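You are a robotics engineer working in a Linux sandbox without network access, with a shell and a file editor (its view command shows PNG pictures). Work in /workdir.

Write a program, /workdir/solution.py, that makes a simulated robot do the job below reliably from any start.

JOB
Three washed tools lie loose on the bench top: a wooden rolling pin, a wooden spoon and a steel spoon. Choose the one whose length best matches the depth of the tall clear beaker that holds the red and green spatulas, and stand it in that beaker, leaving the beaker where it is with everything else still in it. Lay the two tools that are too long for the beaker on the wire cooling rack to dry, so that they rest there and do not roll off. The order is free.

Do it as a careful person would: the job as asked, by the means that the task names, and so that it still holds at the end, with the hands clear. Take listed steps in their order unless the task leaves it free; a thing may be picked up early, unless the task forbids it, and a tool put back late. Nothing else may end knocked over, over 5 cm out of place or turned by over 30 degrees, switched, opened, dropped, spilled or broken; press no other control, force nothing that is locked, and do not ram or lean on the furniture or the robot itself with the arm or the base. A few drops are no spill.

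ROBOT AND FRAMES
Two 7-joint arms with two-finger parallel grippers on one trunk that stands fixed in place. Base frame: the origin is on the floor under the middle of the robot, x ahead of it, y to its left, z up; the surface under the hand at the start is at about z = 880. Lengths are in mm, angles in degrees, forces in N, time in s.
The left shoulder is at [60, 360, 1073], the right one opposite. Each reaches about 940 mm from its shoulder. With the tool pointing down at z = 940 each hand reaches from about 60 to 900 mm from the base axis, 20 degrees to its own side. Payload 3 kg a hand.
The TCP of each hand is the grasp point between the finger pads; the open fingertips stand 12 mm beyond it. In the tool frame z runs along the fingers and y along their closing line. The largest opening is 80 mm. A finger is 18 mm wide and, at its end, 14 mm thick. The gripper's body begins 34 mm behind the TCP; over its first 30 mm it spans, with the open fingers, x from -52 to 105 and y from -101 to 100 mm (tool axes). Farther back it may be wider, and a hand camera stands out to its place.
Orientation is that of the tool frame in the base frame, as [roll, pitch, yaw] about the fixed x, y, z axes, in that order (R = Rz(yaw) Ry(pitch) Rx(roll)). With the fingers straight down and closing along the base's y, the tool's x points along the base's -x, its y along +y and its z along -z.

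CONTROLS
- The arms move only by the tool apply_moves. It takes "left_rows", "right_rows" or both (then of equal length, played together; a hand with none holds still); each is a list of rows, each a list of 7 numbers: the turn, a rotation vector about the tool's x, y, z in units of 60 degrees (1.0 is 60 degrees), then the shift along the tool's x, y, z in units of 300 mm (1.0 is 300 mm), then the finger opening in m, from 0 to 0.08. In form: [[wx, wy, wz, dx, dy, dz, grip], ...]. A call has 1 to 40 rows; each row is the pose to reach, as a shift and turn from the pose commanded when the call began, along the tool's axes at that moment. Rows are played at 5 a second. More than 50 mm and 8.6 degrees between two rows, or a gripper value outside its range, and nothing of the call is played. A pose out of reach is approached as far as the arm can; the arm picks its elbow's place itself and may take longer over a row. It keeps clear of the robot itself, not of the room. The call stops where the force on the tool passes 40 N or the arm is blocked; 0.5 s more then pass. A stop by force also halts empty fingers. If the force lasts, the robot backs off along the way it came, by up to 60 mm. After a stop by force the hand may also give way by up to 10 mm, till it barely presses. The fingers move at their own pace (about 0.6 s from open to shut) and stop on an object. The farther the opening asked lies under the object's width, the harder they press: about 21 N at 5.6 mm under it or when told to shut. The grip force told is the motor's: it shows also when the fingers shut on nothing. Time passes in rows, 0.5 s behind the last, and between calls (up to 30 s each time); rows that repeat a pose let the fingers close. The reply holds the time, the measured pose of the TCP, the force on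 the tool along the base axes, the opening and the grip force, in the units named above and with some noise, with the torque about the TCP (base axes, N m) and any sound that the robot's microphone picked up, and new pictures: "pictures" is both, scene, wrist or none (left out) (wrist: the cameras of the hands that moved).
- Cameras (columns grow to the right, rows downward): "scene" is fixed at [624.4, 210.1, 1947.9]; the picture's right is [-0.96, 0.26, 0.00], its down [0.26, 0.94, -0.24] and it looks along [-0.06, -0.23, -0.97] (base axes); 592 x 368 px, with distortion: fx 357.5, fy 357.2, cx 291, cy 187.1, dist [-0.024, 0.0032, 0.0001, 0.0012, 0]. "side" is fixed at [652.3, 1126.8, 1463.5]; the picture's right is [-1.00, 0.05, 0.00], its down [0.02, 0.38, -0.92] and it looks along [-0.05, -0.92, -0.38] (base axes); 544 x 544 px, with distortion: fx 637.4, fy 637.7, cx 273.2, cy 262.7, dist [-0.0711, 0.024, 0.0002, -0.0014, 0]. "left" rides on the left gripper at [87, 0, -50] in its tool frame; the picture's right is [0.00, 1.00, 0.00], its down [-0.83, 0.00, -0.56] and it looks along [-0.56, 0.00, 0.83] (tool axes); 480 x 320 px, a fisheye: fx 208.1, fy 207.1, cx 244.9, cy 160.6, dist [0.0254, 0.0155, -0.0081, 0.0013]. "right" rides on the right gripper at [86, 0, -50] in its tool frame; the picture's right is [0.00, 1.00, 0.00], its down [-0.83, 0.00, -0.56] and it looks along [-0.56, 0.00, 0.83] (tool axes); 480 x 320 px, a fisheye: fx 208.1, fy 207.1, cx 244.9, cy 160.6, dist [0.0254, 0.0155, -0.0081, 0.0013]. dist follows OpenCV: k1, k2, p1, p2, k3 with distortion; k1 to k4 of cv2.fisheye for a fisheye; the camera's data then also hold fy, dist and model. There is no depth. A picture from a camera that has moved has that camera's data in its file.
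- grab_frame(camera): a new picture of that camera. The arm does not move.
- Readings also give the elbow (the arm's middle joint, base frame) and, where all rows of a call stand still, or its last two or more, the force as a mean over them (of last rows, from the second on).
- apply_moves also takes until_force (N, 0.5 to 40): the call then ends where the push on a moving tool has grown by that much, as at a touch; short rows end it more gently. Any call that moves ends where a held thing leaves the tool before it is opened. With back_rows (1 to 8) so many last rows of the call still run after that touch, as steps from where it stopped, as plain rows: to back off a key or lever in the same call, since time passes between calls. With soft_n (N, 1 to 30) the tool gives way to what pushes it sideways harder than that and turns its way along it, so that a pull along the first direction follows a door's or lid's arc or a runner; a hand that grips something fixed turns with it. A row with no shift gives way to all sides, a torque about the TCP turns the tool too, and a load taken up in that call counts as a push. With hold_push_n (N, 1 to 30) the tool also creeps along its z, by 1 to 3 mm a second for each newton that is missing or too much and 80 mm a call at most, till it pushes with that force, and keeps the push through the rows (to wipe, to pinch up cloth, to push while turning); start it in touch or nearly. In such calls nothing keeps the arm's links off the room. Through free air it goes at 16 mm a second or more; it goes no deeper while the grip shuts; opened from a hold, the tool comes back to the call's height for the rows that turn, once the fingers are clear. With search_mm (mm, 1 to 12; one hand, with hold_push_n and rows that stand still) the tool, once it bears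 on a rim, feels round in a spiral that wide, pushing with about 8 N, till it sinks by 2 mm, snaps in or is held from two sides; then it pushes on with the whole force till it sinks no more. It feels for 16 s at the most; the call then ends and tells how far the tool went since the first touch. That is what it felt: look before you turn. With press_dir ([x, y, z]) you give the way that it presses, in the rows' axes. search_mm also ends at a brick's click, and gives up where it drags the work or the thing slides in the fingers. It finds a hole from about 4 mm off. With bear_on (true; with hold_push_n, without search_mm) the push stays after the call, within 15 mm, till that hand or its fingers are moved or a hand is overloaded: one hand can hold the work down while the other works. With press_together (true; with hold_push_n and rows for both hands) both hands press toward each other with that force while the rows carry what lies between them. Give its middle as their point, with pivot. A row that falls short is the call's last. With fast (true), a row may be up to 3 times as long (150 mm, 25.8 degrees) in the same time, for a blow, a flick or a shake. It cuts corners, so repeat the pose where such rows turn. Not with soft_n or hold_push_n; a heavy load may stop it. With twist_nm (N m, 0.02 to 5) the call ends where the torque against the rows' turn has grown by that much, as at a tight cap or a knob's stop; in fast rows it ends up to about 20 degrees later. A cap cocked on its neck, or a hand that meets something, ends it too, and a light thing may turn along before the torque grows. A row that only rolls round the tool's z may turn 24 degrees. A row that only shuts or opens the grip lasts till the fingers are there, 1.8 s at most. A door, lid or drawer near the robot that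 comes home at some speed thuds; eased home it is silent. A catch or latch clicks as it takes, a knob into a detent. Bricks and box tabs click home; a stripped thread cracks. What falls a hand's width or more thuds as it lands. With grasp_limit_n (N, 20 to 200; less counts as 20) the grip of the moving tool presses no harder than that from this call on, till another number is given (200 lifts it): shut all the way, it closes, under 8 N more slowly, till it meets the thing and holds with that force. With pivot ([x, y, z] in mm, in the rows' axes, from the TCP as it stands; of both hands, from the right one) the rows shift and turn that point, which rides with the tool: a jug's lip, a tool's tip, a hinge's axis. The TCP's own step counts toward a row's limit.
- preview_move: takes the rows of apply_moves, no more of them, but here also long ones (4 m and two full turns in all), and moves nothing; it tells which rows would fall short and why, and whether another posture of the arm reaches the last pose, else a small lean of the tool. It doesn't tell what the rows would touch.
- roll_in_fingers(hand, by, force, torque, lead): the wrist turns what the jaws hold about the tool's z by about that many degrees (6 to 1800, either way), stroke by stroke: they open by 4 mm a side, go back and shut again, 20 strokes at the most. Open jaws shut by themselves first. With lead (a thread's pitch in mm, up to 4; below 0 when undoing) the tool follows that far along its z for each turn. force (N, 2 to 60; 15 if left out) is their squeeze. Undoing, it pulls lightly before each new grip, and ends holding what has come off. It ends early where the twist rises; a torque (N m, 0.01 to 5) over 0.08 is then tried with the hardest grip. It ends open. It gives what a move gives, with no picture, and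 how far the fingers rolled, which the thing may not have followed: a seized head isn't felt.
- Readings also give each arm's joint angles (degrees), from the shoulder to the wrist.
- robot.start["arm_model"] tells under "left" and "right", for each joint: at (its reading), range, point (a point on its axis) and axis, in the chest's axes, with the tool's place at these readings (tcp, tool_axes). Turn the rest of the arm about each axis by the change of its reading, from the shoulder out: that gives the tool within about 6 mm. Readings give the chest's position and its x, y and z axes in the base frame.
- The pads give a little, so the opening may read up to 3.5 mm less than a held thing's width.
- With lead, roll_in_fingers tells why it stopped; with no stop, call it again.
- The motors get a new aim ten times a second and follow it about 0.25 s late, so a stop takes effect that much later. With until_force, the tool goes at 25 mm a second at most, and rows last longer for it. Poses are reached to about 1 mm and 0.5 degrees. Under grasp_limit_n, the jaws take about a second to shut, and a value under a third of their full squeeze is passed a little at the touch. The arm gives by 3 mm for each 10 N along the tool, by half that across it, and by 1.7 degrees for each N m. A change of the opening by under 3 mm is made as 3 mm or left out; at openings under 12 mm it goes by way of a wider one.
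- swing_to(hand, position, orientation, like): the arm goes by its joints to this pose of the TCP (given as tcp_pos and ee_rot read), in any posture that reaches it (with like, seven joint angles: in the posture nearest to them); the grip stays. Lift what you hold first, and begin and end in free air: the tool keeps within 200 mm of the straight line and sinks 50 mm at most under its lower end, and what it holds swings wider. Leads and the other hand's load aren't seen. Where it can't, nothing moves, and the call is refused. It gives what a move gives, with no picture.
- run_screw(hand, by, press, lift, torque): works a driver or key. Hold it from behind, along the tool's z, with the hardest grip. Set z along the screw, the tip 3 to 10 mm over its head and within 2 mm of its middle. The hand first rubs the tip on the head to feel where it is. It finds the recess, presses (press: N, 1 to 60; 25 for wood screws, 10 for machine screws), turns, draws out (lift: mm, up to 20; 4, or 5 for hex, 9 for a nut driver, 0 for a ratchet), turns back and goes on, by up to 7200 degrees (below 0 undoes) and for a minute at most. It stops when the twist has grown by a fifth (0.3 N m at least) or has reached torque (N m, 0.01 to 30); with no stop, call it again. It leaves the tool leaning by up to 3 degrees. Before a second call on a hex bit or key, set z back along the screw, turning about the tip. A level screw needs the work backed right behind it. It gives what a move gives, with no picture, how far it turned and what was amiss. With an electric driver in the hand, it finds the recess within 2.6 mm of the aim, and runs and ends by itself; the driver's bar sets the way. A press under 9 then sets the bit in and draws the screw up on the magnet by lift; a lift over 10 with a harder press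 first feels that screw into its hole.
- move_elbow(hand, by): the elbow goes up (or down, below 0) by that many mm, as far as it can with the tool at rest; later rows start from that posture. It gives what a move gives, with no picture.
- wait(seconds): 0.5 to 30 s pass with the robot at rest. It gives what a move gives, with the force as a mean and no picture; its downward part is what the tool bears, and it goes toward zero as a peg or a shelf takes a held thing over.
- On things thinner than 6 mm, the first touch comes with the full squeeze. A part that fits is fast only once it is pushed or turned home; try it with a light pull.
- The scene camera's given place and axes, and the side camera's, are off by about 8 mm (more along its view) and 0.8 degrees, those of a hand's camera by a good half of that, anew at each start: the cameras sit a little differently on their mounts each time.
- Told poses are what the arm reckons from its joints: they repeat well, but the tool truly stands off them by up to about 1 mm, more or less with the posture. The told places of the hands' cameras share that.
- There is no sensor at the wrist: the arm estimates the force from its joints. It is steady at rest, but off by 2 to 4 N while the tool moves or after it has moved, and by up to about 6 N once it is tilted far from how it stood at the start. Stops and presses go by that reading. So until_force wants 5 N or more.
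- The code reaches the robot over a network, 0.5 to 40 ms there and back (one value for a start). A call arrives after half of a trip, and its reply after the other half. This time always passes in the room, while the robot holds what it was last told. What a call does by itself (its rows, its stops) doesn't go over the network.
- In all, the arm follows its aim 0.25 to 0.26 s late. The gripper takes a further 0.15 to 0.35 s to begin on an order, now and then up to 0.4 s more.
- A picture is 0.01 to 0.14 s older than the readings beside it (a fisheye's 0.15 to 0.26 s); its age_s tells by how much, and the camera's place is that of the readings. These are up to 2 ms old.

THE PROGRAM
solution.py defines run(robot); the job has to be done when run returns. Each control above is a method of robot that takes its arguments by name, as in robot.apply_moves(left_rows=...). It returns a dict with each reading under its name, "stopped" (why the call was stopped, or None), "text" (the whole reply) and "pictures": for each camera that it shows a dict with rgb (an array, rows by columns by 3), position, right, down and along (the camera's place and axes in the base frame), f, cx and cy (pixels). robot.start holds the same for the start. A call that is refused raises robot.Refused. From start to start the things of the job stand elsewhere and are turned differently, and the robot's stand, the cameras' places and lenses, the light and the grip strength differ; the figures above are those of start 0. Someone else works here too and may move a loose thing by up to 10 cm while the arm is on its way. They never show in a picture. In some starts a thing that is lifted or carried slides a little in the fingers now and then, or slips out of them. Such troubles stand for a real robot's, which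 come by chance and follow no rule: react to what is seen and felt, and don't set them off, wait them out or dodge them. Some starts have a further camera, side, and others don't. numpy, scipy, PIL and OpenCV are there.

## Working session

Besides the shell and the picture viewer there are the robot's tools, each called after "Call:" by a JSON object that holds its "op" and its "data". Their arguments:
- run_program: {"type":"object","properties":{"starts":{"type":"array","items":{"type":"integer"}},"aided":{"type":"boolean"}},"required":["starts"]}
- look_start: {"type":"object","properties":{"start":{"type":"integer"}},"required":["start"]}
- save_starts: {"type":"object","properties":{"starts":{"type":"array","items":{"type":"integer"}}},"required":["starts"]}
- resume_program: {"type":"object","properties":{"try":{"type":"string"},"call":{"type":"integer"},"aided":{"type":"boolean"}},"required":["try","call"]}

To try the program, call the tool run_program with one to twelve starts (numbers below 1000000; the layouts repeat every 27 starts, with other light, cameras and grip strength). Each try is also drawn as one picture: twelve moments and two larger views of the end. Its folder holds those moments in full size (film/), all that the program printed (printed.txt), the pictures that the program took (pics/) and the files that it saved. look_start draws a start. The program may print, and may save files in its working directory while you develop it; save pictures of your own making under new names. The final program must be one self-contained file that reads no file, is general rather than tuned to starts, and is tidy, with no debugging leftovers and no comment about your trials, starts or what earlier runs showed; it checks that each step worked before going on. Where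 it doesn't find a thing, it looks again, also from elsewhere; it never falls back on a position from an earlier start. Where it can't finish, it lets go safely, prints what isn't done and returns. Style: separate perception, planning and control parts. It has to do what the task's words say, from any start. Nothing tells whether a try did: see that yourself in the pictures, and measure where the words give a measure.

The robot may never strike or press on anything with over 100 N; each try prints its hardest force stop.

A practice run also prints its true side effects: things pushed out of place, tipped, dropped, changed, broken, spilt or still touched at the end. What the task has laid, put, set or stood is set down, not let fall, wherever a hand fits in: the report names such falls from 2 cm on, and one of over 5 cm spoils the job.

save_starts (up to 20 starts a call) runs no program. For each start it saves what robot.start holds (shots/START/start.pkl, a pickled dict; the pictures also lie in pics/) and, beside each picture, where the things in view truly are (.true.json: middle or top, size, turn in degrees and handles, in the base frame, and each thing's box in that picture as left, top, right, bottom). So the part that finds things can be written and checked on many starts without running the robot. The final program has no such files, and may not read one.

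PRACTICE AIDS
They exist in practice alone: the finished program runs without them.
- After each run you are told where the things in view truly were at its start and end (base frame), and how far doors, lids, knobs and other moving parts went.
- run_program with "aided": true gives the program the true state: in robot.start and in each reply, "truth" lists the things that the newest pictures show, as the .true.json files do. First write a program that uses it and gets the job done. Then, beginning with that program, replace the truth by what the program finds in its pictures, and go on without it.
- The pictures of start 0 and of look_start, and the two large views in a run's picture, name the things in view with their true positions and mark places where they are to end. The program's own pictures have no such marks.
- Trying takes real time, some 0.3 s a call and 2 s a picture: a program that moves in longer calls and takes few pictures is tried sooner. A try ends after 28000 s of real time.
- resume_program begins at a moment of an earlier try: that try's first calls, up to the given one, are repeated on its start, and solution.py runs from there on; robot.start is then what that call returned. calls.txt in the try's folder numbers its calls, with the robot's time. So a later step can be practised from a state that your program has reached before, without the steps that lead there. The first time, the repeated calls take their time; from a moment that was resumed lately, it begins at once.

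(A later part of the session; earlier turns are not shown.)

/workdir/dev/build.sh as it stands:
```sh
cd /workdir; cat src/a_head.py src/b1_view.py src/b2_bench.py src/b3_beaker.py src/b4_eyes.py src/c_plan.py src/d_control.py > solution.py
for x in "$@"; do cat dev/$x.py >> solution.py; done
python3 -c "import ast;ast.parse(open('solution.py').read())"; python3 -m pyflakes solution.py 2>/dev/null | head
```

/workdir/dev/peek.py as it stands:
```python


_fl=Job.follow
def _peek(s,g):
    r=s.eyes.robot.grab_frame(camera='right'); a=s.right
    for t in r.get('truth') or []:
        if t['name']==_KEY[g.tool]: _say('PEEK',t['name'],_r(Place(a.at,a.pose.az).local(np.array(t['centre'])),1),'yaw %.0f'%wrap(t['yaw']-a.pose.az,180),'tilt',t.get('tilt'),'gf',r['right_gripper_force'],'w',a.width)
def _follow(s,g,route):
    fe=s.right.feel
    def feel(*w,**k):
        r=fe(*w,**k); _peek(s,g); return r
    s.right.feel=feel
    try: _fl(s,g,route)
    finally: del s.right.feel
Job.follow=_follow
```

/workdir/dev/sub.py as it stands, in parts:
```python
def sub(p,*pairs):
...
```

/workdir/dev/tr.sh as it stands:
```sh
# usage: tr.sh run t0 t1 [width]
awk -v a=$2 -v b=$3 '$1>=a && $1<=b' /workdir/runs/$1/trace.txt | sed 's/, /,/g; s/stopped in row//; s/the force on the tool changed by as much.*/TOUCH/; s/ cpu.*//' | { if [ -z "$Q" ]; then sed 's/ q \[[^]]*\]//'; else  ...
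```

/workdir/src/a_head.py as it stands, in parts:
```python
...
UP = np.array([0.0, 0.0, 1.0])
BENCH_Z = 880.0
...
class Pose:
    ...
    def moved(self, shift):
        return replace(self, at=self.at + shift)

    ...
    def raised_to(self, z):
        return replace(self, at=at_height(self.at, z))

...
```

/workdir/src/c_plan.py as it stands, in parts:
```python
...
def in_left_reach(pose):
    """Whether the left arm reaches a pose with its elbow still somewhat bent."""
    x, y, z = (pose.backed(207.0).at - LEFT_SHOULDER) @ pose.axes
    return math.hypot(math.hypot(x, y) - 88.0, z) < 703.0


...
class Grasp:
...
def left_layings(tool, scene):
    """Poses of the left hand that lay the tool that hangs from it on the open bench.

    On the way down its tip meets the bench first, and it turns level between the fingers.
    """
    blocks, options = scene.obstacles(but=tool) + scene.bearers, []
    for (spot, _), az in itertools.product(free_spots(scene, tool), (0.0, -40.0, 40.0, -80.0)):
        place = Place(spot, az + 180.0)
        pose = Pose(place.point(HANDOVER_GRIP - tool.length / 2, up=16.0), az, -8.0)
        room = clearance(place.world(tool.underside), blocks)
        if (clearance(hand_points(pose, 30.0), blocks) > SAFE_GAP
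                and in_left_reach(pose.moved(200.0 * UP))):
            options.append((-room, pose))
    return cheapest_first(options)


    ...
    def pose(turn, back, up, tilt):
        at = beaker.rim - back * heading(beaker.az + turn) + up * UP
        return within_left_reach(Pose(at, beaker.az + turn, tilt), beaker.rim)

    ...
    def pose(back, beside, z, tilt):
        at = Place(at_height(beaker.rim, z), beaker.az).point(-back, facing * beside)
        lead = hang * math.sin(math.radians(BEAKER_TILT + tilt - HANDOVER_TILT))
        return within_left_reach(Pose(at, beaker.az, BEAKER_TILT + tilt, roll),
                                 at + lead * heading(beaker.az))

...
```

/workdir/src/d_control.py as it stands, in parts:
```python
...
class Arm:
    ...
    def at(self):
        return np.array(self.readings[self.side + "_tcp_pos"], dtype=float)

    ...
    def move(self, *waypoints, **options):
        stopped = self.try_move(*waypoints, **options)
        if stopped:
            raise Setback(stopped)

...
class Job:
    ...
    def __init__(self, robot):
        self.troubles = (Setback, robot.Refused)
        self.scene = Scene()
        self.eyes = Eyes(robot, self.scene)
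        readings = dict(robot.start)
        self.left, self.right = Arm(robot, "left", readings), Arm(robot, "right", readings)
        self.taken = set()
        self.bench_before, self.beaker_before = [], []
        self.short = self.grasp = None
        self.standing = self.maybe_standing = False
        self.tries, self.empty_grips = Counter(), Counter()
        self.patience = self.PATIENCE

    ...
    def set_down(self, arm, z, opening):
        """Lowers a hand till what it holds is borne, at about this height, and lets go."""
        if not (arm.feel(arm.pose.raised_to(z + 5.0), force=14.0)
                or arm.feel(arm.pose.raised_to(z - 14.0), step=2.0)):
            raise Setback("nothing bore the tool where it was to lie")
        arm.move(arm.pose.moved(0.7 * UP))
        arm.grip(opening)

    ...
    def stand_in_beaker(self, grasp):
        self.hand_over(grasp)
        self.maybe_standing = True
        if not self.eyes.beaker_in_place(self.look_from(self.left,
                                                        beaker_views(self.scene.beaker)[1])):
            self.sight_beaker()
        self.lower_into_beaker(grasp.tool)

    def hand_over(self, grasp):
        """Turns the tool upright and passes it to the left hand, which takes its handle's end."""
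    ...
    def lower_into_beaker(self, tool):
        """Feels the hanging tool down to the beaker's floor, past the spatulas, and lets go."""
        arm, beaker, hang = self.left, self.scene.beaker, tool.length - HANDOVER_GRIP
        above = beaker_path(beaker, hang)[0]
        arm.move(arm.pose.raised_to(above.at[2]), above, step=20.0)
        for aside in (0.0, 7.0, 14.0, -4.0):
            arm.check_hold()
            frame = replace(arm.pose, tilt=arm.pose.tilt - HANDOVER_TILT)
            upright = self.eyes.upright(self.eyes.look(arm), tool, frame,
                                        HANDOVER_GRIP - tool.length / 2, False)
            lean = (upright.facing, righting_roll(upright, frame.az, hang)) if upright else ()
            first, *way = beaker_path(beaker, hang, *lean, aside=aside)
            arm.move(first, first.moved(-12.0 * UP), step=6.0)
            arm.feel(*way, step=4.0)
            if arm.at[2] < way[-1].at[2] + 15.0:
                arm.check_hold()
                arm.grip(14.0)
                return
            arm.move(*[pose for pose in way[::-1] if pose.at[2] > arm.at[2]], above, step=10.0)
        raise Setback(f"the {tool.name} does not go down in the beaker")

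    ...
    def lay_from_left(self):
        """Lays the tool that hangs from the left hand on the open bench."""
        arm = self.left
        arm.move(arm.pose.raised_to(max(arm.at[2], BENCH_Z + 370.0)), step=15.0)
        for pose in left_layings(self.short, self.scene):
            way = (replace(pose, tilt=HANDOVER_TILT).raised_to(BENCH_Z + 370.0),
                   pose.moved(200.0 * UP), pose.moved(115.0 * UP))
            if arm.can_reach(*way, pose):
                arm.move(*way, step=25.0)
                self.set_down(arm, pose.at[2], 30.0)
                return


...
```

Call:
{"op": "run_program", "data": {"starts": [62,63,59,57,36,51], "aided": true}}

```text
start 62: the program crashed; ended at 230 s after 153 calls; force stops 0; side effects: pin is still touched; picture: runs/021_start62/film.png
truly, at the start (base frame, mm): spoon middle [600.0, -86.0, 889.0], turned -168.0 degrees; beaker top [940.0, 253.0, 884.0], turned -90.0 degrees; rolling pin middle [421.0, -417.0, 908.0], turned 24.0 degrees; rack top [840.0, -170.0, 898.0], turned -90.0 degrees; wooden spoon middle [450.0, -113.0, 888.0], turned -90.0 degrees; raw croissant middle [526.0, 164.0, 907.0]; raw croissant middle [623.0, 271.0, 908.0]; raw croissant middle [736.0, 148.0, 908.0]; raw croissant middle [460.0, 294.0, 909.0]; large baking tray middle [537.0, 289.0, 893.0], turned 1.0 degrees; stiff baking liner middle [537.0, 289.0, 882.0], turned 1.0 degrees; raw croissant middle [553.0, 410.0, 907.0]; raw croissant middle [715.0, 414.0, 911.0]
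truly, at the end (base frame, mm): spoon middle [511.0, -91.0, 889.0], turned 102.0 degrees; beaker top [940.0, 253.0, 884.0], turned -90.0 degrees; rolling pin middle [421.0, -417.0, 911.0], turned 24.0 degrees; rack top [840.0, -170.0, 898.0], turned -90.0 degrees; wooden spoon middle [450.0, -113.0, 888.0], turned -90.0 degrees; oven temperature dial middle [338.0, -755.0, 884.0], turned to 0.0 degrees (shut 0.0, open 260.0); raw croissant middle [623.0, 271.0, 908.0]; raw croissant middle [460.0, 294.0, 909.0]; raw croissant middle [526.0, 164.0, 907.0]; large baking tray middle [537.0, 289.0, 893.0], turned 1.0 degrees; raw croissant middle [553.0, 410.0, 907.0]; stiff baking liner middle [537.0, 289.0, 882.0], turned 1.0 degrees; raw croissant middle [715.0, 414.0, 911.0]; raw croissant middle [736.0, 148.0, 908.0]
truly, parts that move: oven temperature dial turns from 0 (shut) to 260 (open) degrees: 0 at the start, 0 to 0 on the way, 0 at the end
Setback: the steel spoon is not where it seemed to be
Setback: stopped (right hand): the held thing left the tool; the commanded pose is now the measured one
Setback: test: no lowering
Setback: 184.1 withdraw_left the left hand fell short
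Traceback (most recent call last):
  File "solution.py", line 1978, in run
    _run(_Rob(robot)); print('time',_T[0])
    ~~~~^^^^^^^^^^^^^
  File "solution.py", line 1901, in run
    job.run()
    ~~~~~~~^^
  File "solution.py", line 1571, in run
    self.work_on(self.next_tool())
    ~~~~~~~~~~~~^^^^^^^^^^^^^^^^^^
  File "solution.py", line 1604, in work_on
    self.shift(grasp)
    ~~~~~~~~~~^^^^^^^
  File "solution.py", line 1783, in shift
    goal = self.carry(grasp, grasp.layings_of(grasp, self.scene))
  File "solution.py", line 1757, in carry
    self.follow(grasp, route)
    ~~~~~~~~~~~^^^^^^^^^^^^^^
  File "solution.py", line 1991, in _follow
    try: _fl(s,g,route)
         ~~~^^^^^^^^^^^
  File "solution.py", line 1766, in follow
    dragging = arm.feel(pose, step=12.0, turn=5.0, force=25.0 if rising else 12.0)
  File "solution.py", line 1989, in feel
    r=fe(*w,**k); _peek(s,g); return r
                  ~~~~~^^^^^
  File "solution.py", line 1985, in _peek
    if t['name']==_KEY[g.tool]: _say('PEEK',t['name'],_r(Place(a.at,a.pose.az).local(np.array(t['centre'])),1),'yaw %.0f'%wrap(t['yaw']-a.pose.az,180),'tilt',t.get('tilt'),'gf',r['right_gripper_force'],'w',a.width)
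                                                                                                                                                                                 ~^^^^^^^^^^^^^^^^^^^^^^^
KeyError: 'right_gripper_force'

start 63: the program crashed; ended at 275 s after 173 calls; force stops 0; side effects: pin is still touched; picture: runs/021_start63/film.png
truly, at the start (base frame, mm): spoon middle [574.0, -130.0, 889.0], turned -166.0 degrees; beaker top [940.0, 203.0, 884.0], turned -90.0 degrees; rolling pin middle [543.0, -559.0, 908.0], turned -174.0 degrees; rack top [840.0, -220.0, 898.0], turned -90.0 degrees; wooden spoon middle [404.0, -159.0, 888.0], turned 80.0 degrees; raw croissant middle [526.0, 114.0, 907.0]; raw croissant middle [623.0, 221.0, 908.0]; raw croissant middle [736.0, 98.0, 908.0]; raw croissant middle [460.0, 244.0, 909.0]; large baking tray middle [537.0, 239.0, 893.0], turned 1.0 degrees; stiff baking liner middle [537.0, 239.0, 882.0], turned 1.0 degrees; raw croissant middle [553.0, 360.0, 907.0]; raw croissant middle [715.0, 364.0, 911.0]; spatula middle [916.0, 235.0, 1008.0], turned -60.0 degrees
truly, at the end (base frame, mm): spoon middle [918.0, 183.0, 977.0], turned 33.0 degrees; beaker top [940.0, 203.0, 884.0], turned -90.0 degrees; rolling pin middle [542.0, -559.0, 911.0], turned -174.0 degrees; rack top [840.0, -220.0, 898.0], turned -90.0 degrees; wooden spoon middle [404.0, -159.0, 888.0], turned 80.0 degrees; oven temperature dial middle [338.0, -805.0, 884.0], turned to 0.0 degrees (shut 0.0, open 260.0); raw croissant middle [623.0, 221.0, 908.0]; raw croissant middle [460.0, 244.0, 909.0]; raw croissant middle [526.0, 114.0, 907.0]; large baking tray middle [537.0, 239.0, 893.0], turned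 1.0 degrees; raw croissant middle [553.0, 360.0, 907.0]; stiff baking liner middle [537.0, 239.0, 882.0], turned 1.0 degrees; raw croissant middle [715.0, 364.0, 911.0]; raw croissant middle [736.0, 98.0, 908.0]; mouldy bun middle [974.0, -551.0, 898.0]
truly, parts that move: oven temperature dial turns from 0 (shut) to 260 (open) degrees: 0 at the start, 0 to 0 on the way, 0 at the end
Setback: the steel spoon is not where it seemed to be
Setback: test: no lowering
Traceback (most recent call last):
  File "solution.py", line 1978, in run
    _run(_Rob(robot)); print('time',_T[0])
    ~~~~^^^^^^^^^^^^^
  File "solution.py", line 1901, in run
    job.run()
    ~~~~~~~^^
  File "solution.py", line 1571, in run
    self.work_on(self.next_tool())
    ~~~~~~~~~~~~^^^^^^^^^^^^^^^^^^
  File "solution.py", line 1604, in work_on
    self.shift(grasp)
    ~~~~~~~~~~^^^^^^^
  File "solution.py", line 1783, in shift
    goal = self.carry(grasp, grasp.layings_of(grasp, self.scene))
  File "solution.py", line 1757, in carry
    self.follow(grasp, route)
    ~~~~~~~~~~~^^^^^^^^^^^^^^
  File "solution.py", line 1991, in _follow
    try: _fl(s,g,route)
         ~~~^^^^^^^^^^^
  File "solution.py", line 1766, in follow
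    dragging = arm.feel(pose, step=12.0, turn=5.0, force=25.0 if rising else 12.0)
  File "solution.py", line 1989, in feel
    r=fe(*w,**k); _peek(s,g); return r
                  ~~~~~^^^^^
  File "solution.py", line 1985, in _peek
    if t['name']==_KEY[g.tool]: _say('PEEK',t['name'],_r(Place(a.at,a.pose.az).local(np.array(t['centre'])),1),'yaw %.0f'%wrap(t['yaw']-a.pose.az,180),'tilt',t.get('tilt'),'gf',r['right_gripper_force'],'w',a.width)
                                                                                                                                                                                 ~^^^^^^^^^^^^^^^^^^^^^^^
KeyError: 'right_gripper_force'

start 59: the program crashed; ended at 43 s after 42 calls; force stops 0; side effects: dessert spoon is still touched; picture: runs/021_start59/film.png
truly, at the start (base frame, mm): spoon middle [359.0, -226.0, 889.0], turned 6.0 degrees; beaker top [940.0, 253.0, 884.0], turned -90.0 degrees; rolling pin middle [577.0, -501.0, 908.0], turned -2.0 degrees; rack top [875.0, -223.0, 898.0], turned 98.0 degrees; wooden spoon middle [605.0, -233.0, 888.0], turned -91.0 degrees; raw croissant middle [526.0, 164.0, 907.0]; raw croissant middle [460.0, 295.0, 909.0]; large baking tray middle [536.0, 289.0, 893.0], turned 1.0 degrees; stiff baking liner middle [536.0, 289.0, 882.0], turned 1.0 degrees; raw croissant middle [623.0, 271.0, 908.0]; oven temperature dial middle [339.0, -755.0, 884.0], turned to 0.0 degrees (shut 0.0, open 260.0)
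truly, at the end (base frame, mm): spoon middle [359.0, -227.0, 895.0], turned 8.0 degrees; beaker top [940.0, 253.0, 884.0], turned -90.0 degrees; rolling pin middle [577.0, -501.0, 908.0], turned -2.0 degrees; rack top [875.0, -223.0, 898.0], turned 98.0 degrees; wooden spoon middle [605.0, -233.0, 888.0], turned -91.0 degrees; raw croissant middle [623.0, 271.0, 908.0]; raw croissant middle [460.0, 295.0, 909.0]; raw croissant middle [526.0, 164.0, 907.0]; large baking tray middle [536.0, 289.0, 893.0], turned 1.0 degrees; raw croissant middle [553.0, 410.0, 907.0]; stiff baking liner middle [536.0, 289.0, 882.0], turned 1.0 degrees; raw croissant middle [714.0, 414.0, 911.0]; raw croissant middle [736.0, 148.0, 908.0]
truly, parts that move: oven temperature dial turns from 0 (shut) to 260 (open) degrees: 0 at the start, 0 to 0 on the way, 0 at the end
Traceback (most recent call last):
  File "solution.py", line 1978, in run
    _run(_Rob(robot)); print('time',_T[0])
    ~~~~^^^^^^^^^^^^^
  File "solution.py", line 1901, in run
    job.run()
    ~~~~~~~^^
  File "solution.py", line 1571, in run
    self.work_on(self.next_tool())
    ~~~~~~~~~~~~^^^^^^^^^^^^^^^^^^
  File "solution.py", line 1604, in work_on
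    self.shift(grasp)
    ~~~~~~~~~~^^^^^^^
  File "solution.py", line 1783, in shift
    goal = self.carry(grasp, grasp.layings_of(grasp, self.scene))
  File "solution.py", line 1757, in carry
    self.follow(grasp, route)
    ~~~~~~~~~~~^^^^^^^^^^^^^^
  File "solution.py", line 1991, in _follow
    try: _fl(s,g,route)
         ~~~^^^^^^^^^^^
  File "solution.py", line 1766, in follow
    dragging = arm.feel(pose, step=12.0, turn=5.0, force=25.0 if rising else 12.0)
  File "solution.py", line 1989, in feel
    r=fe(*w,**k); _peek(s,g); return r
                  ~~~~~^^^^^
  File "solution.py", line 1985, in _peek
    if t['name']==_KEY[g.tool]: _say('PEEK',t['name'],_r(Place(a.at,a.pose.az).local(np.array(t['centre'])),1),'yaw %.0f'%wrap(t['yaw']-a.pose.az,180),'tilt',t.get('tilt'),'gf',r['right_gripper_force'],'w',a.width)
                                                                                                                                                                                 ~^^^^^^^^^^^^^^^^^^^^^^^
KeyError: 'right_gripper_force'

start 57: the program crashed; ended at 259 s after 145 calls; force stops 0; side effects: pin is still touched; picture: runs/021_start57/film.png
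truly, at the start (base frame, mm): spoon middle [450.0, 55.0, 889.0], turned -90.0 degrees; beaker top [890.0, 353.0, 884.0], turned -90.0 degrees; rolling pin middle [455.0, -253.0, 908.0], turned -90.0 degrees; rack top [754.0, -123.0, 898.0], turned -73.0 degrees; wooden spoon middle [400.0, -13.0, 888.0], turned -90.0 degrees; raw croissant middle [686.0, 248.0, 908.0]; raw croissant middle [573.0, 371.0, 908.0]; raw croissant middle [476.0, 264.0, 907.0]; cooling rack middle [754.0, -123.0, 889.0], turned -73.0 degrees; spatula middle [866.0, 385.0, 1008.0], turned -60.0 degrees; large baking tray middle [487.0, 389.0, 893.0], turned 1.0 degrees; stiff baking liner middle [487.0, 389.0, 882.0], turned 1.0 degrees; spatula middle [911.0, 320.0, 1008.0], turned 122.0 degrees; tool beaker middle [890.0, 353.0, 966.0], turned -90.0 degrees; raw croissant middle [665.0, 514.0, 911.0]; raw croissant middle [410.0, 394.0, 909.0]
truly, at the end (base frame, mm): spoon middle [865.0, 335.0, 977.0], turned 38.0 degrees; beaker top [890.0, 353.0, 884.0], turned -90.0 degrees; rolling pin middle [455.0, -253.0, 938.0], turned -90.0 degrees; rack top [754.0, -123.0, 898.0], turned -73.0 degrees; wooden spoon middle [400.0, -13.0, 888.0], turned -90.0 degrees; cooling rack middle [754.0, -123.0, 889.0], turned -73.0 degrees; raw croissant middle [573.0, 371.0, 908.0]; raw croissant middle [476.0, 264.0, 907.0]; raw croissant middle [503.0, 510.0, 907.0]; large baking tray middle [487.0, 389.0, 893.0], turned 1.0 degrees; raw croissant middle [410.0, 394.0, 909.0]; stiff baking liner middle [487.0, 389.0, 882.0], turned 1.0 degrees; raw croissant middle [686.0, 248.0, 908.0]; raw croissant middle [665.0, 514.0, 911.0]; spatula middle [866.0, 384.0, 1008.0], turned -58.0 degrees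; oven temperature dial middle [289.0, -655.0, 884.0], turned to 0.0 degrees (shut 0.0, open 260.0)
truly, parts that move: oven temperature dial turns from 0 (shut) to 260 (open) degrees: 0 at the start, 0 to 0 on the way, 0 at the end
Setback: test: no lowering
Traceback (most recent call last):
  File "solution.py", line 1978, in run
    _run(_Rob(robot)); print('time',_T[0])
    ~~~~^^^^^^^^^^^^^
  File "solution.py", line 1901, in run
    job.run()
    ~~~~~~~^^
  File "solution.py", line 1571, in run
    self.work_on(self.next_tool())
    ~~~~~~~~~~~~^^^^^^^^^^^^^^^^^^
  File "solution.py", line 1604, in work_on
    self.shift(grasp)
    ~~~~~~~~~~^^^^^^^
  File "solution.py", line 1783, in shift
    goal = self.carry(grasp, grasp.layings_of(grasp, self.scene))
  File "solution.py", line 1757, in carry
    self.follow(grasp, route)
    ~~~~~~~~~~~^^^^^^^^^^^^^^
  File "solution.py", line 1991, in _follow
    try: _fl(s,g,route)
         ~~~^^^^^^^^^^^
  File "solution.py", line 1766, in follow
    dragging = arm.feel(pose, step=12.0, turn=5.0, force=25.0 if rising else 12.0)
  File "solution.py", line 1989, in feel
    r=fe(*w,**k); _peek(s,g); return r
                  ~~~~~^^^^^
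  File "solution.py", line 1985, in _peek
    if t['name']==_KEY[g.tool]: _say('PEEK',t['name'],_r(Place(a.at,a.pose.az).local(np.array(t['centre'])),1),'yaw %.0f'%wrap(t['yaw']-a.pose.az,180),'tilt',t.get('tilt'),'gf',r['right_gripper_force'],'w',a.width)
                                                                                                                                                                                 ~^^^^^^^^^^^^^^^^^^^^^^^
KeyError: 'right_gripper_force'

start 36: the program crashed; ended at 232 s after 140 calls; force stops 0; side effects: pin is still touched; picture: runs/021_start36/film.png
truly, at the start (base frame, mm): spoon middle [574.0, -130.0, 889.0], turned -166.0 degrees; beaker top [940.0, 203.0, 884.0], turned -90.0 degrees; rolling pin middle [543.0, -559.0, 908.0], turned -174.0 degrees; rack top [840.0, -220.0, 898.0], turned -90.0 degrees; wooden spoon middle [404.0, -159.0, 888.0], turned 80.0 degrees; raw croissant middle [526.0, 114.0, 907.0]; raw croissant middle [623.0, 221.0, 908.0]; raw croissant middle [736.0, 98.0, 908.0]; raw croissant middle [460.0, 244.0, 909.0]; large baking tray middle [537.0, 239.0, 893.0], turned 1.0 degrees; stiff baking liner middle [537.0, 239.0, 882.0], turned 1.0 degrees; raw croissant middle [553.0, 360.0, 907.0]; raw croissant middle [715.0, 364.0, 911.0]; spatula middle [916.0, 235.0, 1008.0], turned -60.0 degrees; spatula middle [961.0, 170.0, 1008.0], turned 122.0 degrees; tool beaker middle [940.0, 203.0, 966.0], turned -90.0 degrees
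truly, at the end (base frame, mm): spoon middle [918.0, 183.0, 977.0], turned 34.0 degrees; beaker top [940.0, 203.0, 884.0], turned -90.0 degrees; rolling pin middle [542.0, -558.0, 911.0], turned -173.0 degrees; rack top [840.0, -220.0, 898.0], turned -90.0 degrees; wooden spoon middle [404.0, -159.0, 888.0], turned 80.0 degrees; oven temperature dial middle [338.0, -805.0, 884.0], turned to 0.0 degrees (shut 0.0, open 260.0); raw croissant middle [623.0, 221.0, 908.0]; raw croissant middle [460.0, 244.0, 909.0]; raw croissant middle [526.0, 114.0, 907.0]; large baking tray middle [537.0, 239.0, 893.0], turned 1.0 degrees; raw croissant middle [553.0, 360.0, 907.0]; stiff baking liner middle [537.0, 239.0, 882.0], turned 1.0 degrees; raw croissant middle [715.0, 364.0, 911.0]; raw croissant middle [736.0, 98.0, 908.0]; mouldy bun middle [974.0, -551.0, 898.0]
truly, parts that move: oven temperature dial turns from 0 (shut) to 260 (open) degrees: 0 at the start, 0 to 0 on the way, 0 at the end
Setback: test: no lowering
Traceback (most recent call last):
  File "solution.py", line 1978, in run
    _run(_Rob(robot)); print('time',_T[0])
    ~~~~^^^^^^^^^^^^^
  File "solution.py", line 1901, in run
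    job.run()
    ~~~~~~~^^
  File "solution.py", line 1571, in run
    self.work_on(self.next_tool())
    ~~~~~~~~~~~~^^^^^^^^^^^^^^^^^^
  File "solution.py", line 1604, in work_on
    self.shift(grasp)
    ~~~~~~~~~~^^^^^^^
  File "solution.py", line 1783, in shift
    goal = self.carry(grasp, grasp.layings_of(grasp, self.scene))
  File "solution.py", line 1757, in carry
    self.follow(grasp, route)
    ~~~~~~~~~~~^^^^^^^^^^^^^^
  File "solution.py", line 1991, in _follow
    try: _fl(s,g,route)
         ~~~^^^^^^^^^^^
  File "solution.py", line 1766, in follow
    dragging = arm.feel(pose, step=12.0, turn=5.0, force=25.0 if rising else 12.0)
  File "solution.py", line 1989, in feel
    r=fe(*w,**k); _peek(s,g); return r
                  ~~~~~^^^^^
  File "solution.py", line 1985, in _peek
    if t['name']==_KEY[g.tool]: _say('PEEK',t['name'],_r(Place(a.at,a.pose.az).local(np.array(t['centre'])),1),'yaw %.0f'%wrap(t['yaw']-a.pose.az,180),'tilt',t.get('tilt'),'gf',r['right_gripper_force'],'w',a.width)
                                                                                                                                                                                 ~^^^^^^^^^^^^^^^^^^^^^^^
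KeyError: 'right_gripper_force'

start 51: the program crashed; ended at 253 s after 121 calls; force stops 0; side effects: dessert spoon is still touched; picture: runs/021_start51/film.png
truly, at the start (base frame, mm): spoon middle [575.0, -135.0, 889.0], turned -92.0 degrees; beaker top [890.0, 253.0, 884.0], turned -90.0 degrees; rolling pin middle [523.0, -454.0, 908.0], turned 168.0 degrees; rack top [790.0, -170.0, 898.0], turned -90.0 degrees; wooden spoon middle [315.0, -141.0, 888.0], turned 122.0 degrees; raw croissant middle [686.0, 148.0, 908.0]; raw croissant middle [573.0, 271.0, 908.0]; spatula middle [866.0, 285.0, 1008.0], turned -60.0 degrees; raw croissant middle [476.0, 164.0, 907.0]; spatula middle [911.0, 220.0, 1008.0], turned 122.0 degrees; tool beaker middle [890.0, 253.0, 966.0], turned -90.0 degrees; bowl scraper middle [891.0, 252.0, 938.0], turned 32.0 degrees; large baking tray middle [486.0, 289.0, 893.0], turned 1.0 degrees; stiff baking liner middle [486.0, 289.0, 882.0], turned 1.0 degrees; raw croissant middle [664.0, 414.0, 911.0]; raw croissant middle [410.0, 295.0, 909.0]
truly, at the end (base frame, mm): spoon middle [556.0, 42.0, 974.0], turned -44.0 degrees; beaker top [890.0, 253.0, 884.0], turned -90.0 degrees; rolling pin middle [523.0, -454.0, 908.0], turned 168.0 degrees; rack top [790.0, -170.0, 898.0], turned -90.0 degrees; wooden spoon middle [315.0, -141.0, 888.0], turned 122.0 degrees; raw croissant middle [686.0, 148.0, 908.0]; raw croissant middle [476.0, 164.0, 907.0]; raw croissant middle [573.0, 271.0, 908.0]; large baking tray middle [486.0, 289.0, 893.0], turned 1.0 degrees; stiff baking liner middle [486.0, 289.0, 882.0], turned 1.0 degrees; cooling rack middle [790.0, -170.0, 889.0], turned -90.0 degrees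; raw croissant middle [410.0, 295.0, 909.0]; raw croissant middle [503.0, 410.0, 907.0]; spatula middle [911.0, 220.0, 1008.0], turned 122.0 degrees; spatula middle [866.0, 285.0, 1008.0], turned -60.0 degrees; tool beaker middle [890.0, 253.0, 966.0], turned -90.0 degrees
Setback: 40.5 hand_over the held thing left the tool
Setback: 142.2 stand_in_beaker the held thing left the tool
Traceback (most recent call last):
  File "solution.py", line 1978, in run
    _run(_Rob(robot)); print('time',_T[0])
    ~~~~^^^^^^^^^^^^^
  File "solution.py", line 1901, in run
    job.run()
    ~~~~~~~^^
  File "solution.py", line 1571, in run
    self.work_on(self.next_tool())
    ~~~~~~~~~~~~^^^^^^^^^^^^^^^^^^
  File "solution.py", line 1604, in work_on
    self.shift(grasp)
    ~~~~~~~~~~^^^^^^^
  File "solution.py", line 1783, in shift
    goal = self.carry(grasp, grasp.layings_of(grasp, self.scene))
  File "solution.py", line 1757, in carry
    self.follow(grasp, route)
    ~~~~~~~~~~~^^^^^^^^^^^^^^
  File "solution.py", line 1991, in _follow
    try: _fl(s,g,route)
         ~~~^^^^^^^^^^^
  File "solution.py", line 1766, in follow
    dragging = arm.feel(pose, step=12.0, turn=5.0, force=25.0 if rising else 12.0)
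  File "solution.py", line 1989, in feel
    r=fe(*w,**k); _peek(s,g); return r
                  ~~~~~^^^^^
  File "solution.py", line 1985, in _peek
    if t['name']==_KEY[g.tool]: _say('PEEK',t['name'],_r(Place(a.at,a.pose.az).local(np.array(t['centre'])),1),'yaw %.0f'%wrap(t['yaw']-a.pose.az,180),'tilt',t.get('tilt'),'gf',r['right_gripper_force'],'w',a.width)
                                                                                                                                                                                 ~^^^^^^^^^^^^^^^^^^^^^^^
KeyError: 'right_gripper_force'
```

```bash
cd /workdir; sed -i "s/r\['right_gripper_force'\]/a.readings['right_gripper_force']/" dev/peek.py; Q=1 sh dev/tr.sh 021_start62 160 200 190 | grep -v " L " | head -24; echo; for s in 63 57 36; do Q=1 sh dev/tr.sh 021_start$s 0 400 190 | grep -E "lay_from|set_down l|lower_into| G l" | head -16; echo; done;  sh dev/tr.sh 021_start51 135 260 200 | grep -E "E (dropped|track)|carry|pick| G |stand_in"
```

```text
165.3 M lay_from_left l [533,-168,1011] -80 -8 0 e [1,1,0] q [26,42,36,71,-27,82,-19] F [3,1,-2] w 2.4 
173.9 M set_down l [533,-168,901] -80 -8 0 e [-1,0,0] q [26,48,33,78,-30,70,-16] F [1,2,2] w 2.0 
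175.9 M set_down l [533,-168,882] -80 -8 0 e [0,0,12] q [26,48,32,78,-30,69,-16] F [1,1,0] w 2.0  7 (left hand): TOUCH
176.8 M set_down l [533,-167,895] -80 -8 0 e [1,-1,0] q [26,48,32,78,-30,69,-16] F [0,2,0] w 2.0 
178.9 G l 30.0 w 30.0
181.0 M withdraw_left l [534,-175,964] -80 -8 0 e [-1,0,0] q [27,45,34,73,-27,76,-18] F [1,1,-1] w 30.0 
184.1 M withdraw_left l [560,276,1270] 0 10 0 e [-25,-452,-138] q [22,62,83,44,-67,113,-14] F [2,1,-2] w 80.0 the left hand fell short
188.4 M look_into_beaker l [827,164,1218] 38 42 0 e [1,0,0] q [-12,52,73,57,-91,89,76] F [1,3,-1] w 80.0 
189.7 M look_into_beaker l [840,175,1102] 37 55 0 e [-1,0,0] q [-20,53,68,78,-104,79,94] F [1,2,0] w 80.0 
189.7 E newcomer False 0.12
191.4 M look_into_beaker l [822,225,1097] 12 57 0 e [1,0,0] q [-43,50,74,96,-111,50,85] F [-1,3,0] w 80.0 
191.4 E newcomer True 0.32
193.1 M look_into_beaker l [827,164,1218] 38 42 0 e [0,1,0] q [-12,51,71,57,-89,88,77] F [1,3,-1] w 80.0 
195.5 M go_home l [560,276,1270] 0 10 0 e [0,0,1] q [-73,56,124,104,-54,102,47] F [1,1,-1] w 80.0 

99.6 G l 0.0 w 2.6
114.2 M lay_from_left l [906,172,1250] 26 63 0 e [1,0,1] q [12,44,12,48,-65,52,69] F [1,-3,-1] w 2.6 
114.2 X lay_from_left l [618,-93,896] 40 -8 0
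114.2 X lay_from_left l [618,-133,896] 40 -8 0
114.2 X lay_from_left l [578,-173,896] 40 -8 0
121.3 M lay_from_left l [618,-53,1011] 40 -8 0 e [0,0,-1] q [10,34,31,84,-10,68,81] F [3,-2,-1] w 2.6 
129.9 M set_down l [618,-53,901] 40 -8 0 e [0,1,1] q [12,41,28,90,-12,56,81] F [2,-1,0] w 2.6 
131.7 M set_down l [618,-53,882] 40 -8 0 e [0,-1,11] q [13,42,27,89,-12,55,82] F [2,-2,1] w 2.6  6 (left hand): TOUCH
132.6 M set_down l [618,-54,894] 40 -8 0 e [0,0,0] q [13,41,27,90,-13,55,82] F [3,-2,0] w 2.6 
134.3 G l 30.0 w 30.3
201.7 G l 0.0 w 2.6
211.7 M lower_into_beaker l [906,172,1251] 26 63 0 e [0,-2,0] q [12,44,13,48,-65,53,69] F [3,-2,1] w 2.6 
211.7 L 34 l lower_into_beaker
213.1 M lower_into_beaker l [906,172,1239] 26 63 0 e [1,1,-1] q [12,43,12,51,-66,51,71] F [1,-2,0] w 2.6 
224.2 M lower_into_beaker l [922,185,1057] 33 57 0 e [0,0,-1] q [11,54,11,54,-70,51,85] F [1,-2,-1] w 2.6 
225.9 G l 14.0 w 13.7

61.4 G l 0.0 w 2.9
76.5 M lay_from_left l [864,318,1252] 37 63 0 e [0,-1,0] q [-127,-42,114,79,-8,30,54] F [-2,1,-4] w 2.4 
83.5 M lay_from_left l [578,91,1011] 40 -8 0 e [0,2,-1] q [-97,-24,116,111,31,66,46] F [-2,0,0] w 2.6 
92.1 M set_down l [578,91,901] 40 -8 0 e [0,0,0] q [-103,-34,125,115,43,56,38] F [-2,-1,2] w 2.4 
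93.9 M set_down l [578,91,882] 40 -8 0 e [0,0,13] q [-104,-35,126,115,43,56,38] F [-1,0,1] w 2.4  6 (left hand): TOUCH
94.8 M set_down l [578,91,895] 40 -8 0 e [0,0,0] q [-104,-34,126,115,43,56,38] F [-1,-1,0] w 2.4 
96.7 G l 30.0 w 30.5
181.4 G l 0.0 w 2.6
191.3 M lower_into_beaker l [864,318,1251] 37 63 0 e [0,0,0] q [-24,34,49,74,-87,60,82] F [-2,2,-3] w 2.4 
191.3 L 27 l lower_into_beaker
192.8 M lower_into_beaker l [864,318,1239] 37 63 2 e [0,0,0] q [-23,34,48,74,-88,61,82] F [-2,0,-3] w 2.4 
204.0 M lower_into_beaker l [877,336,1057] 37 57 2 e [0,-1,1] q [-23,44,43,81,-95,55,94] F [-1,2,-2] w 2.4 
205.6 G l 14.0 w 13.4

57.0 G l 0.0 w 2.7
71.6 M lay_from_left l [907,173,1251] 25 63 0 e [0,0,0] q [11,43,12,50,-65,50,69] F [-1,4,0] w 2.7 
71.6 X lay_from_left l [618,-98,896] 40 -8 0
78.7 M lay_from_left l [618,-58,1011] 40 -8 0 e [0,-1,0] q [11,34,32,84,-10,68,82] F [1,2,0] w 2.7 
87.3 M set_down l [618,-58,901] 40 -8 0 e [0,0,0] q [12,42,30,89,-14,56,82] F [1,2,3] w 2.4 
89.3 M set_down l [618,-58,882] 40 -8 0 e [0,0,12] q [12,42,29,89,-14,56,83] F [0,1,0] w 2.4  7 (left hand): TOUCH
90.2 M set_down l [618,-58,894] 40 -8 0 e [-1,0,0] q [12,42,29,89,-14,56,83] F [0,2,-2] w 2.4 
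91.9 G l 30.0 w 30.4
160.8 G l 0.0 w 2.7
170.7 M lower_into_beaker l [907,173,1251] 25 63 0 e [0,-1,0] q [11,43,13,50,-65,51,69] F [-2,2,0] w 2.7 
170.7 L 24 l lower_into_beaker
172.1 M lower_into_beaker l [907,173,1239] 25 63 0 e [0,1,1] q [11,42,12,52,-66,50,71] F [-1,4,0] w 2.7 
183.3 M lower_into_beaker l [923,186,1057] 32 57 0 e [1,0,0] q [11,53,10,55,-69,49,85] F [1,3,-1] w 2.7 
184.8 G l 14.0 w 13.8

135.8 G l 0.0 w 2.5
137.6 G r 30.0 w 29.9
142.2 M stand_in_beaker l [782,166,1217] 39 42 0 e [-123,-152,-26] F [0,0,-1] w 0.0  6 (left hand): the held thing left the tool; the commanded pose is now the measured one
212.4 E dropped [556,41,894] yaw 319 p -11 s 0.50 err [2.2,0.2,-0.5] T [[554.0,42.0,902.0],-41.0,11]
240.2 E track ste moved 4.4 [557,45,896] yaw 318 p -12 s 0.56 err [0.4,3.7,-1.4]
242.3 E track ste moved 2.1 [557,42,896] yaw 318 p -12 s 0.60 err [1.9,2.3,-0.7]
243.4 M pick r [570,20,938] 138 12 -15 e [0,0,0] F [0,-1,0] w 33.8 
245.3 M pick r [570,29,911] 138 12 -15 e [0,0,0] F [0,-2,0] w 33.8 
247.1 M pick r [570,31,905] 138 12 -15 e [0,0,1] F [0,1,0] w 33.8 
248.8 G r 0.0 w 5.1
```

```bash
cd /workdir; python3 - <<'E'
import sys; sys.path.insert(0,'dev')
from sub import sub
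sub('src/c_plan.py',("in_left_reach(pose.moved(200.0 * UP))):","in_left_reach(pose.raised_to(BENCH_Z + 310.0))):"))
sub('src/d_control.py',
 ("""        self.hand_over(grasp)
        self.maybe_standing = True
""","""        self.hand_over(grasp)
"""),
 ("""        arm.move(arm.pose.raised_to(above.at[2]), above, step=20.0)
""","""        self.maybe_standing = True
        arm.move(arm.pose.raised_to(above.at[2]), above, step=20.0)
"""),
 ("""                self.set_down(arm, pose.at[2], 30.0)
""","""                self.maybe_standing = False
                self.set_down(arm, pose.at[2], 30.0)
"""))
E
sh dev/build.sh log peek; awk 'length>100' src/*.py
```

```text
(no output)
```

Call:
{"op": "run_program", "data": {"starts": [62,59,51,45,12,23], "aided": true}}

```text
start 62: the program ran to its end; ended at 286 s after 196 calls; force stops 0; side effects: none; picture: runs/022_start62/film.png
truly, at the start (base frame, mm): spoon middle [600.0, -86.0, 889.0], turned -168.0 degrees; beaker top [940.0, 253.0, 884.0], turned -90.0 degrees; rolling pin middle [421.0, -417.0, 908.0], turned 24.0 degrees; rack top [840.0, -170.0, 898.0], turned -90.0 degrees; wooden spoon middle [450.0, -113.0, 888.0], turned -90.0 degrees; raw croissant middle [526.0, 164.0, 907.0]; raw croissant middle [623.0, 271.0, 908.0]; raw croissant middle [736.0, 148.0, 908.0]; raw croissant middle [460.0, 294.0, 909.0]; large baking tray middle [537.0, 289.0, 893.0], turned 1.0 degrees; stiff baking liner middle [537.0, 289.0, 882.0], turned 1.0 degrees; raw croissant middle [553.0, 410.0, 907.0]; raw croissant middle [715.0, 414.0, 911.0]
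truly, at the end (base frame, mm): spoon middle [911.0, 232.0, 978.0], turned 19.0 degrees; beaker top [940.0, 253.0, 884.0], turned -90.0 degrees; rolling pin middle [856.0, -168.0, 926.0], turned 89.0 degrees; rack top [840.0, -170.0, 898.0], turned -90.0 degrees; wooden spoon middle [765.0, -172.0, 906.0], turned -90.0 degrees; raw croissant middle [623.0, 271.0, 908.0]; cooling rack middle [840.0, -170.0, 889.0], turned -90.0 degrees; raw croissant middle [460.0, 294.0, 909.0]; raw croissant middle [526.0, 164.0, 907.0]; large baking tray middle [537.0, 289.0, 893.0], turned 1.0 degrees; raw croissant middle [553.0, 410.0, 907.0]; stiff baking liner middle [537.0, 289.0, 882.0], turned 1.0 degrees; raw croissant middle [715.0, 414.0, 911.0]; raw croissant middle [736.0, 148.0, 908.0]
truly, parts that move: oven temperature dial turns from 0 (shut) to 260 (open) degrees: 0 at the start, 0 to 0 on the way, 0 at the end
Setback: the steel spoon is not where it seemed to be
time 285.6

start 59: the program ran to its end; ended at 1435 s after 541 calls; force stops 0; side effects: pin on the floor; pin was dropped, not set down; picture: runs/022_start59/film.png
truly, at the start (base frame, mm): spoon middle [359.0, -226.0, 889.0], turned 6.0 degrees; beaker top [940.0, 253.0, 884.0], turned -90.0 degrees; rolling pin middle [577.0, -501.0, 908.0], turned -2.0 degrees; rack top [875.0, -223.0, 898.0], turned 98.0 degrees; wooden spoon middle [605.0, -233.0, 888.0], turned -91.0 degrees; raw croissant middle [526.0, 164.0, 907.0]; raw croissant middle [460.0, 295.0, 909.0]; large baking tray middle [536.0, 289.0, 893.0], turned 1.0 degrees; stiff baking liner middle [536.0, 289.0, 882.0], turned 1.0 degrees; raw croissant middle [623.0, 271.0, 908.0]; oven temperature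 dial middle [339.0, -755.0, 884.0], turned to 0.0 degrees (shut 0.0, open 260.0)
truly, at the end (base frame, mm): spoon middle [917.0, 256.0, 975.0], turned -47.0 degrees; beaker top [940.0, 253.0, 884.0], turned -90.0 degrees; rolling pin middle [896.0, 1080.0, 28.0], turned -16.0 degrees; rack top [875.0, -223.0, 898.0], turned 98.0 degrees; wooden spoon middle [790.0, -232.0, 906.0], turned -82.0 degrees; raw croissant middle [623.0, 271.0, 908.0]; raw croissant middle [460.0, 295.0, 909.0]; raw croissant middle [526.0, 164.0, 907.0]; large baking tray middle [536.0, 289.0, 893.0], turned 1.0 degrees; raw croissant middle [553.0, 410.0, 907.0]; stiff baking liner middle [536.0, 289.0, 882.0], turned 1.0 degrees; raw croissant middle [714.0, 414.0, 911.0]; raw croissant middle [736.0, 148.0, 908.0]
truly, parts that move: oven temperature dial turns from 0 (shut) to 260 (open) degrees: 0 at the start, 0 to 0 on the way, 0 at the end
Setback: the steel spoon is not where it seemed to be
Setback: 284.4 follow the held thing left the tool
Setback: the rolling pin does not keep still
Setback: the rolling pin does not keep still
Setback: the steel spoon is not where it seemed to be
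Setback: the steel spoon is not where it seemed to be
Setback: the rolling pin does not keep still
Setback: the rolling pin does not keep still
Setback: no grasp on the rolling pin is in reach
Setback: a tool is nowhere in view
Not done: the steel spoon is not known to be in its place.
Not done: the rolling pin is not known to be in its place.
time 1435.0

start 51: the program ran to its end; ended at 347 s after 200 calls; force stops 0; side effects: none; picture: runs/022_start51/film.png
truly, at the start (base frame, mm): spoon middle [575.0, -135.0, 889.0], turned -92.0 degrees; beaker top [890.0, 253.0, 884.0], turned -90.0 degrees; rolling pin middle [523.0, -454.0, 908.0], turned 168.0 degrees; rack top [790.0, -170.0, 898.0], turned -90.0 degrees; wooden spoon middle [315.0, -141.0, 888.0], turned 122.0 degrees; raw croissant middle [686.0, 148.0, 908.0]; raw croissant middle [573.0, 271.0, 908.0]; spatula middle [866.0, 285.0, 1008.0], turned -60.0 degrees; raw croissant middle [476.0, 164.0, 907.0]; spatula middle [911.0, 220.0, 1008.0], turned 122.0 degrees; tool beaker middle [890.0, 253.0, 966.0], turned -90.0 degrees; bowl scraper middle [891.0, 252.0, 938.0], turned 32.0 degrees; large baking tray middle [486.0, 289.0, 893.0], turned 1.0 degrees; stiff baking liner middle [486.0, 289.0, 882.0], turned 1.0 degrees; raw croissant middle [664.0, 414.0, 911.0]; raw croissant middle [410.0, 295.0, 909.0]
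truly, at the end (base frame, mm): spoon middle [870.0, 235.0, 977.0], turned 40.0 degrees; beaker top [890.0, 253.0, 884.0], turned -90.0 degrees; rolling pin middle [799.0, -166.0, 926.0], turned -89.0 degrees; rack top [790.0, -170.0, 898.0], turned -90.0 degrees; wooden spoon middle [704.0, -164.0, 906.0], turned 90.0 degrees; cooling rack middle [790.0, -170.0, 889.0], turned -90.0 degrees; raw croissant middle [573.0, 271.0, 908.0]; raw croissant middle [503.0, 410.0, 907.0]; raw croissant middle [476.0, 164.0, 907.0]; large baking tray middle [487.0, 289.0, 893.0], turned 1.0 degrees; raw croissant middle [410.0, 295.0, 909.0]; stiff baking liner middle [486.0, 289.0, 882.0], turned 1.0 degrees; raw croissant middle [664.0, 414.0, 911.0]; raw croissant middle [686.0, 148.0, 908.0]; spatula middle [866.0, 285.0, 1008.0], turned -60.0 degrees
truly, parts that move: oven temperature dial turns from 0 (shut) to 260 (open) degrees: 0 at the start, 0 to 0 on the way, 0 at the end
Setback: 65.2 stand_in_beaker the held thing left the tool
time 347.2

start 45: the program ran to its end; ended at 506 s after 303 calls; force stops 0; side effects: none; picture: runs/022_start45/film.png
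truly, at the start (base frame, mm): spoon middle [526.0, -3.0, 889.0], turned 48.0 degrees; beaker top [890.0, 303.0, 884.0], turned -90.0 degrees; rolling pin middle [510.0, -336.0, 908.0], turned -89.0 degrees; rack top [755.0, -312.0, 898.0], turned 89.0 degrees; wooden spoon middle [295.0, -210.0, 888.0], turned -85.0 degrees; raw croissant middle [476.0, 214.0, 907.0]; raw croissant middle [686.0, 198.0, 908.0]; cooling rack middle [755.0, -312.0, 889.0], turned 89.0 degrees; raw croissant middle [573.0, 321.0, 908.0]; large baking tray middle [486.0, 339.0, 893.0], turned 1.0 degrees; stiff baking liner middle [486.0, 339.0, 882.0], turned 1.0 degrees; raw croissant middle [410.0, 345.0, 909.0]; oven glove middle [662.0, -779.0, 1394.0], turned -90.0 degrees; spatula middle [866.0, 335.0, 1008.0], turned -60.0 degrees; spatula middle [911.0, 270.0, 1008.0], turned 122.0 degrees
truly, at the end (base frame, mm): spoon middle [867.0, 283.0, 977.0], turned 35.0 degrees; beaker top [890.0, 303.0, 884.0], turned -90.0 degrees; rolling pin middle [762.0, -309.0, 926.0], turned -90.0 degrees; rack top [755.0, -312.0, 898.0], turned 89.0 degrees; wooden spoon middle [665.0, -316.0, 906.0], turned -91.0 degrees; raw croissant middle [573.0, 321.0, 908.0]; cooling rack middle [755.0, -312.0, 889.0], turned 89.0 degrees; raw croissant middle [503.0, 460.0, 907.0]; raw croissant middle [476.0, 214.0, 907.0]; large baking tray middle [487.0, 339.0, 893.0], turned 1.0 degrees; raw croissant middle [410.0, 345.0, 909.0]; stiff baking liner middle [487.0, 339.0, 882.0], turned 1.0 degrees; raw croissant middle [665.0, 464.0, 911.0]; raw croissant middle [686.0, 199.0, 908.0]; spatula middle [866.0, 335.0, 1008.0], turned -60.0 degrees
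Setback: 128.9 stand_in_beaker the held thing left the tool
time 505.8

start 12: the program ran to its end; ended at 372 s after 244 calls; force stops 0; side effects: none; picture: runs/022_start12/film.png
truly, at the start (base frame, mm): spoon middle [303.0, -86.0, 889.0], turned 68.0 degrees; beaker top [890.0, 353.0, 884.0], turned -90.0 degrees; rolling pin middle [407.0, -371.0, 908.0], turned 3.0 degrees; rack top [732.0, -61.0, 898.0], turned 156.0 degrees; wooden spoon middle [400.0, -13.0, 888.0], turned -90.0 degrees; raw croissant middle [686.0, 248.0, 908.0]; raw croissant middle [476.0, 264.0, 907.0]; raw croissant middle [573.0, 371.0, 908.0]; spatula middle [866.0, 385.0, 1008.0], turned -60.0 degrees; large baking tray middle [487.0, 389.0, 893.0], turned 1.0 degrees; stiff baking liner middle [487.0, 389.0, 882.0], turned 1.0 degrees; spatula middle [911.0, 320.0, 1008.0], turned 122.0 degrees; tool beaker middle [890.0, 353.0, 966.0], turned -90.0 degrees; raw croissant middle [410.0, 394.0, 909.0]; cooling rack middle [732.0, -61.0, 889.0], turned 156.0 degrees; bowl scraper middle [891.0, 352.0, 938.0], turned 32.0 degrees
truly, at the end (base frame, mm): spoon middle [866.0, 353.0, 975.0], turned -35.0 degrees; beaker top [890.0, 353.0, 884.0], turned -90.0 degrees; rolling pin middle [738.0, -53.0, 926.0], turned -25.0 degrees; rack top [732.0, -61.0, 898.0], turned 156.0 degrees; wooden spoon middle [692.0, -144.0, 906.0], turned -25.0 degrees; cooling rack middle [732.0, -61.0, 889.0], turned 156.0 degrees; raw croissant middle [573.0, 371.0, 908.0]; raw croissant middle [503.0, 510.0, 907.0]; raw croissant middle [476.0, 264.0, 907.0]; large baking tray middle [487.0, 389.0, 893.0], turned 1.0 degrees; raw croissant middle [410.0, 394.0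, 909.0]; stiff baking liner middle [487.0, 389.0, 882.0], turned 1.0 degrees; raw croissant middle [665.0, 514.0, 911.0]; raw croissant middle [686.0, 248.0, 908.0]; spatula middle [866.0, 385.0, 1008.0], turned -60.0 degrees
truly, parts that move: oven temperature dial turns from 0 (shut) to 260 (open) degrees: 0 at the start, 0 to 0 on the way, 0 at the end
Setback: the wooden spoon is not where it seemed to be
time 371.9

start 23: the program ran to its end; ended at 1292 s after 486 calls; force stops 0; side effects: pin on the floor; picture: runs/022_start23/film.png
truly, at the start (base frame, mm): spoon middle [500.0, 5.0, 889.0], turned -90.0 degrees; beaker top [940.0, 303.0, 884.0], turned -90.0 degrees; rolling pin middle [312.0, -296.0, 908.0], turned -88.0 degrees; rack top [794.0, -115.0, 898.0], turned 155.0 degrees; wooden spoon middle [450.0, -63.0, 888.0], turned -90.0 degrees; raw croissant middle [526.0, 214.0, 907.0]; raw croissant middle [736.0, 198.0, 908.0]; raw croissant middle [623.0, 321.0, 908.0]; large baking tray middle [537.0, 339.0, 893.0], turned 1.0 degrees; raw croissant middle [460.0, 344.0, 909.0]; stiff baking liner middle [537.0, 339.0, 882.0], turned 1.0 degrees; cooling rack middle [794.0, -115.0, 889.0], turned 155.0 degrees; raw croissant middle [553.0, 460.0, 907.0]; spatula middle [916.0, 335.0, 1008.0], turned -60.0 degrees
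truly, at the end (base frame, mm): spoon middle [918.0, 282.0, 977.0], turned 38.0 degrees; beaker top [940.0, 303.0, 884.0], turned -90.0 degrees; rolling pin middle [244.0, -284.0, 40.0], turned -77.0 degrees; rack top [794.0, -115.0, 898.0], turned 155.0 degrees; wooden spoon middle [753.0, -187.0, 906.0], turned -26.0 degrees; raw croissant middle [623.0, 321.0, 908.0]; raw croissant middle [460.0, 344.0, 909.0]; raw croissant middle [526.0, 214.0, 907.0]; large baking tray middle [537.0, 339.0, 893.0], turned 1.0 degrees; raw croissant middle [553.0, 460.0, 907.0]; stiff baking liner middle [537.0, 339.0, 882.0], turned 1.0 degrees; raw croissant middle [715.0, 464.0, 911.0]; raw croissant middle [736.0, 198.0, 908.0]
truly, parts that move: oven temperature dial turns from 0 (shut) to 260 (open) degrees: 0 at the start, 0 to 0 on the way, 0 at the end
Setback: the rolling pin no longer sat well in the fingers
Setback: 210.3 follow the held thing left the tool
Setback: no grasp on the rolling pin is in reach
Setback: no grasp on the rolling pin is in reach
Setback: no grasp on the rolling pin is in reach
Setback: the rolling pin does not keep still
Setback: no grasp on the rolling pin is in reach
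Setback: no grasp on the rolling pin is in reach
Setback: the rolling pin does not keep still
Setback: no grasp on the rolling pin is in reach
Setback: no grasp on the rolling pin is in reach
Setback: no grasp on the rolling pin is in reach
Not done: the rolling pin is not known to be in its place.
time 1291.8
```

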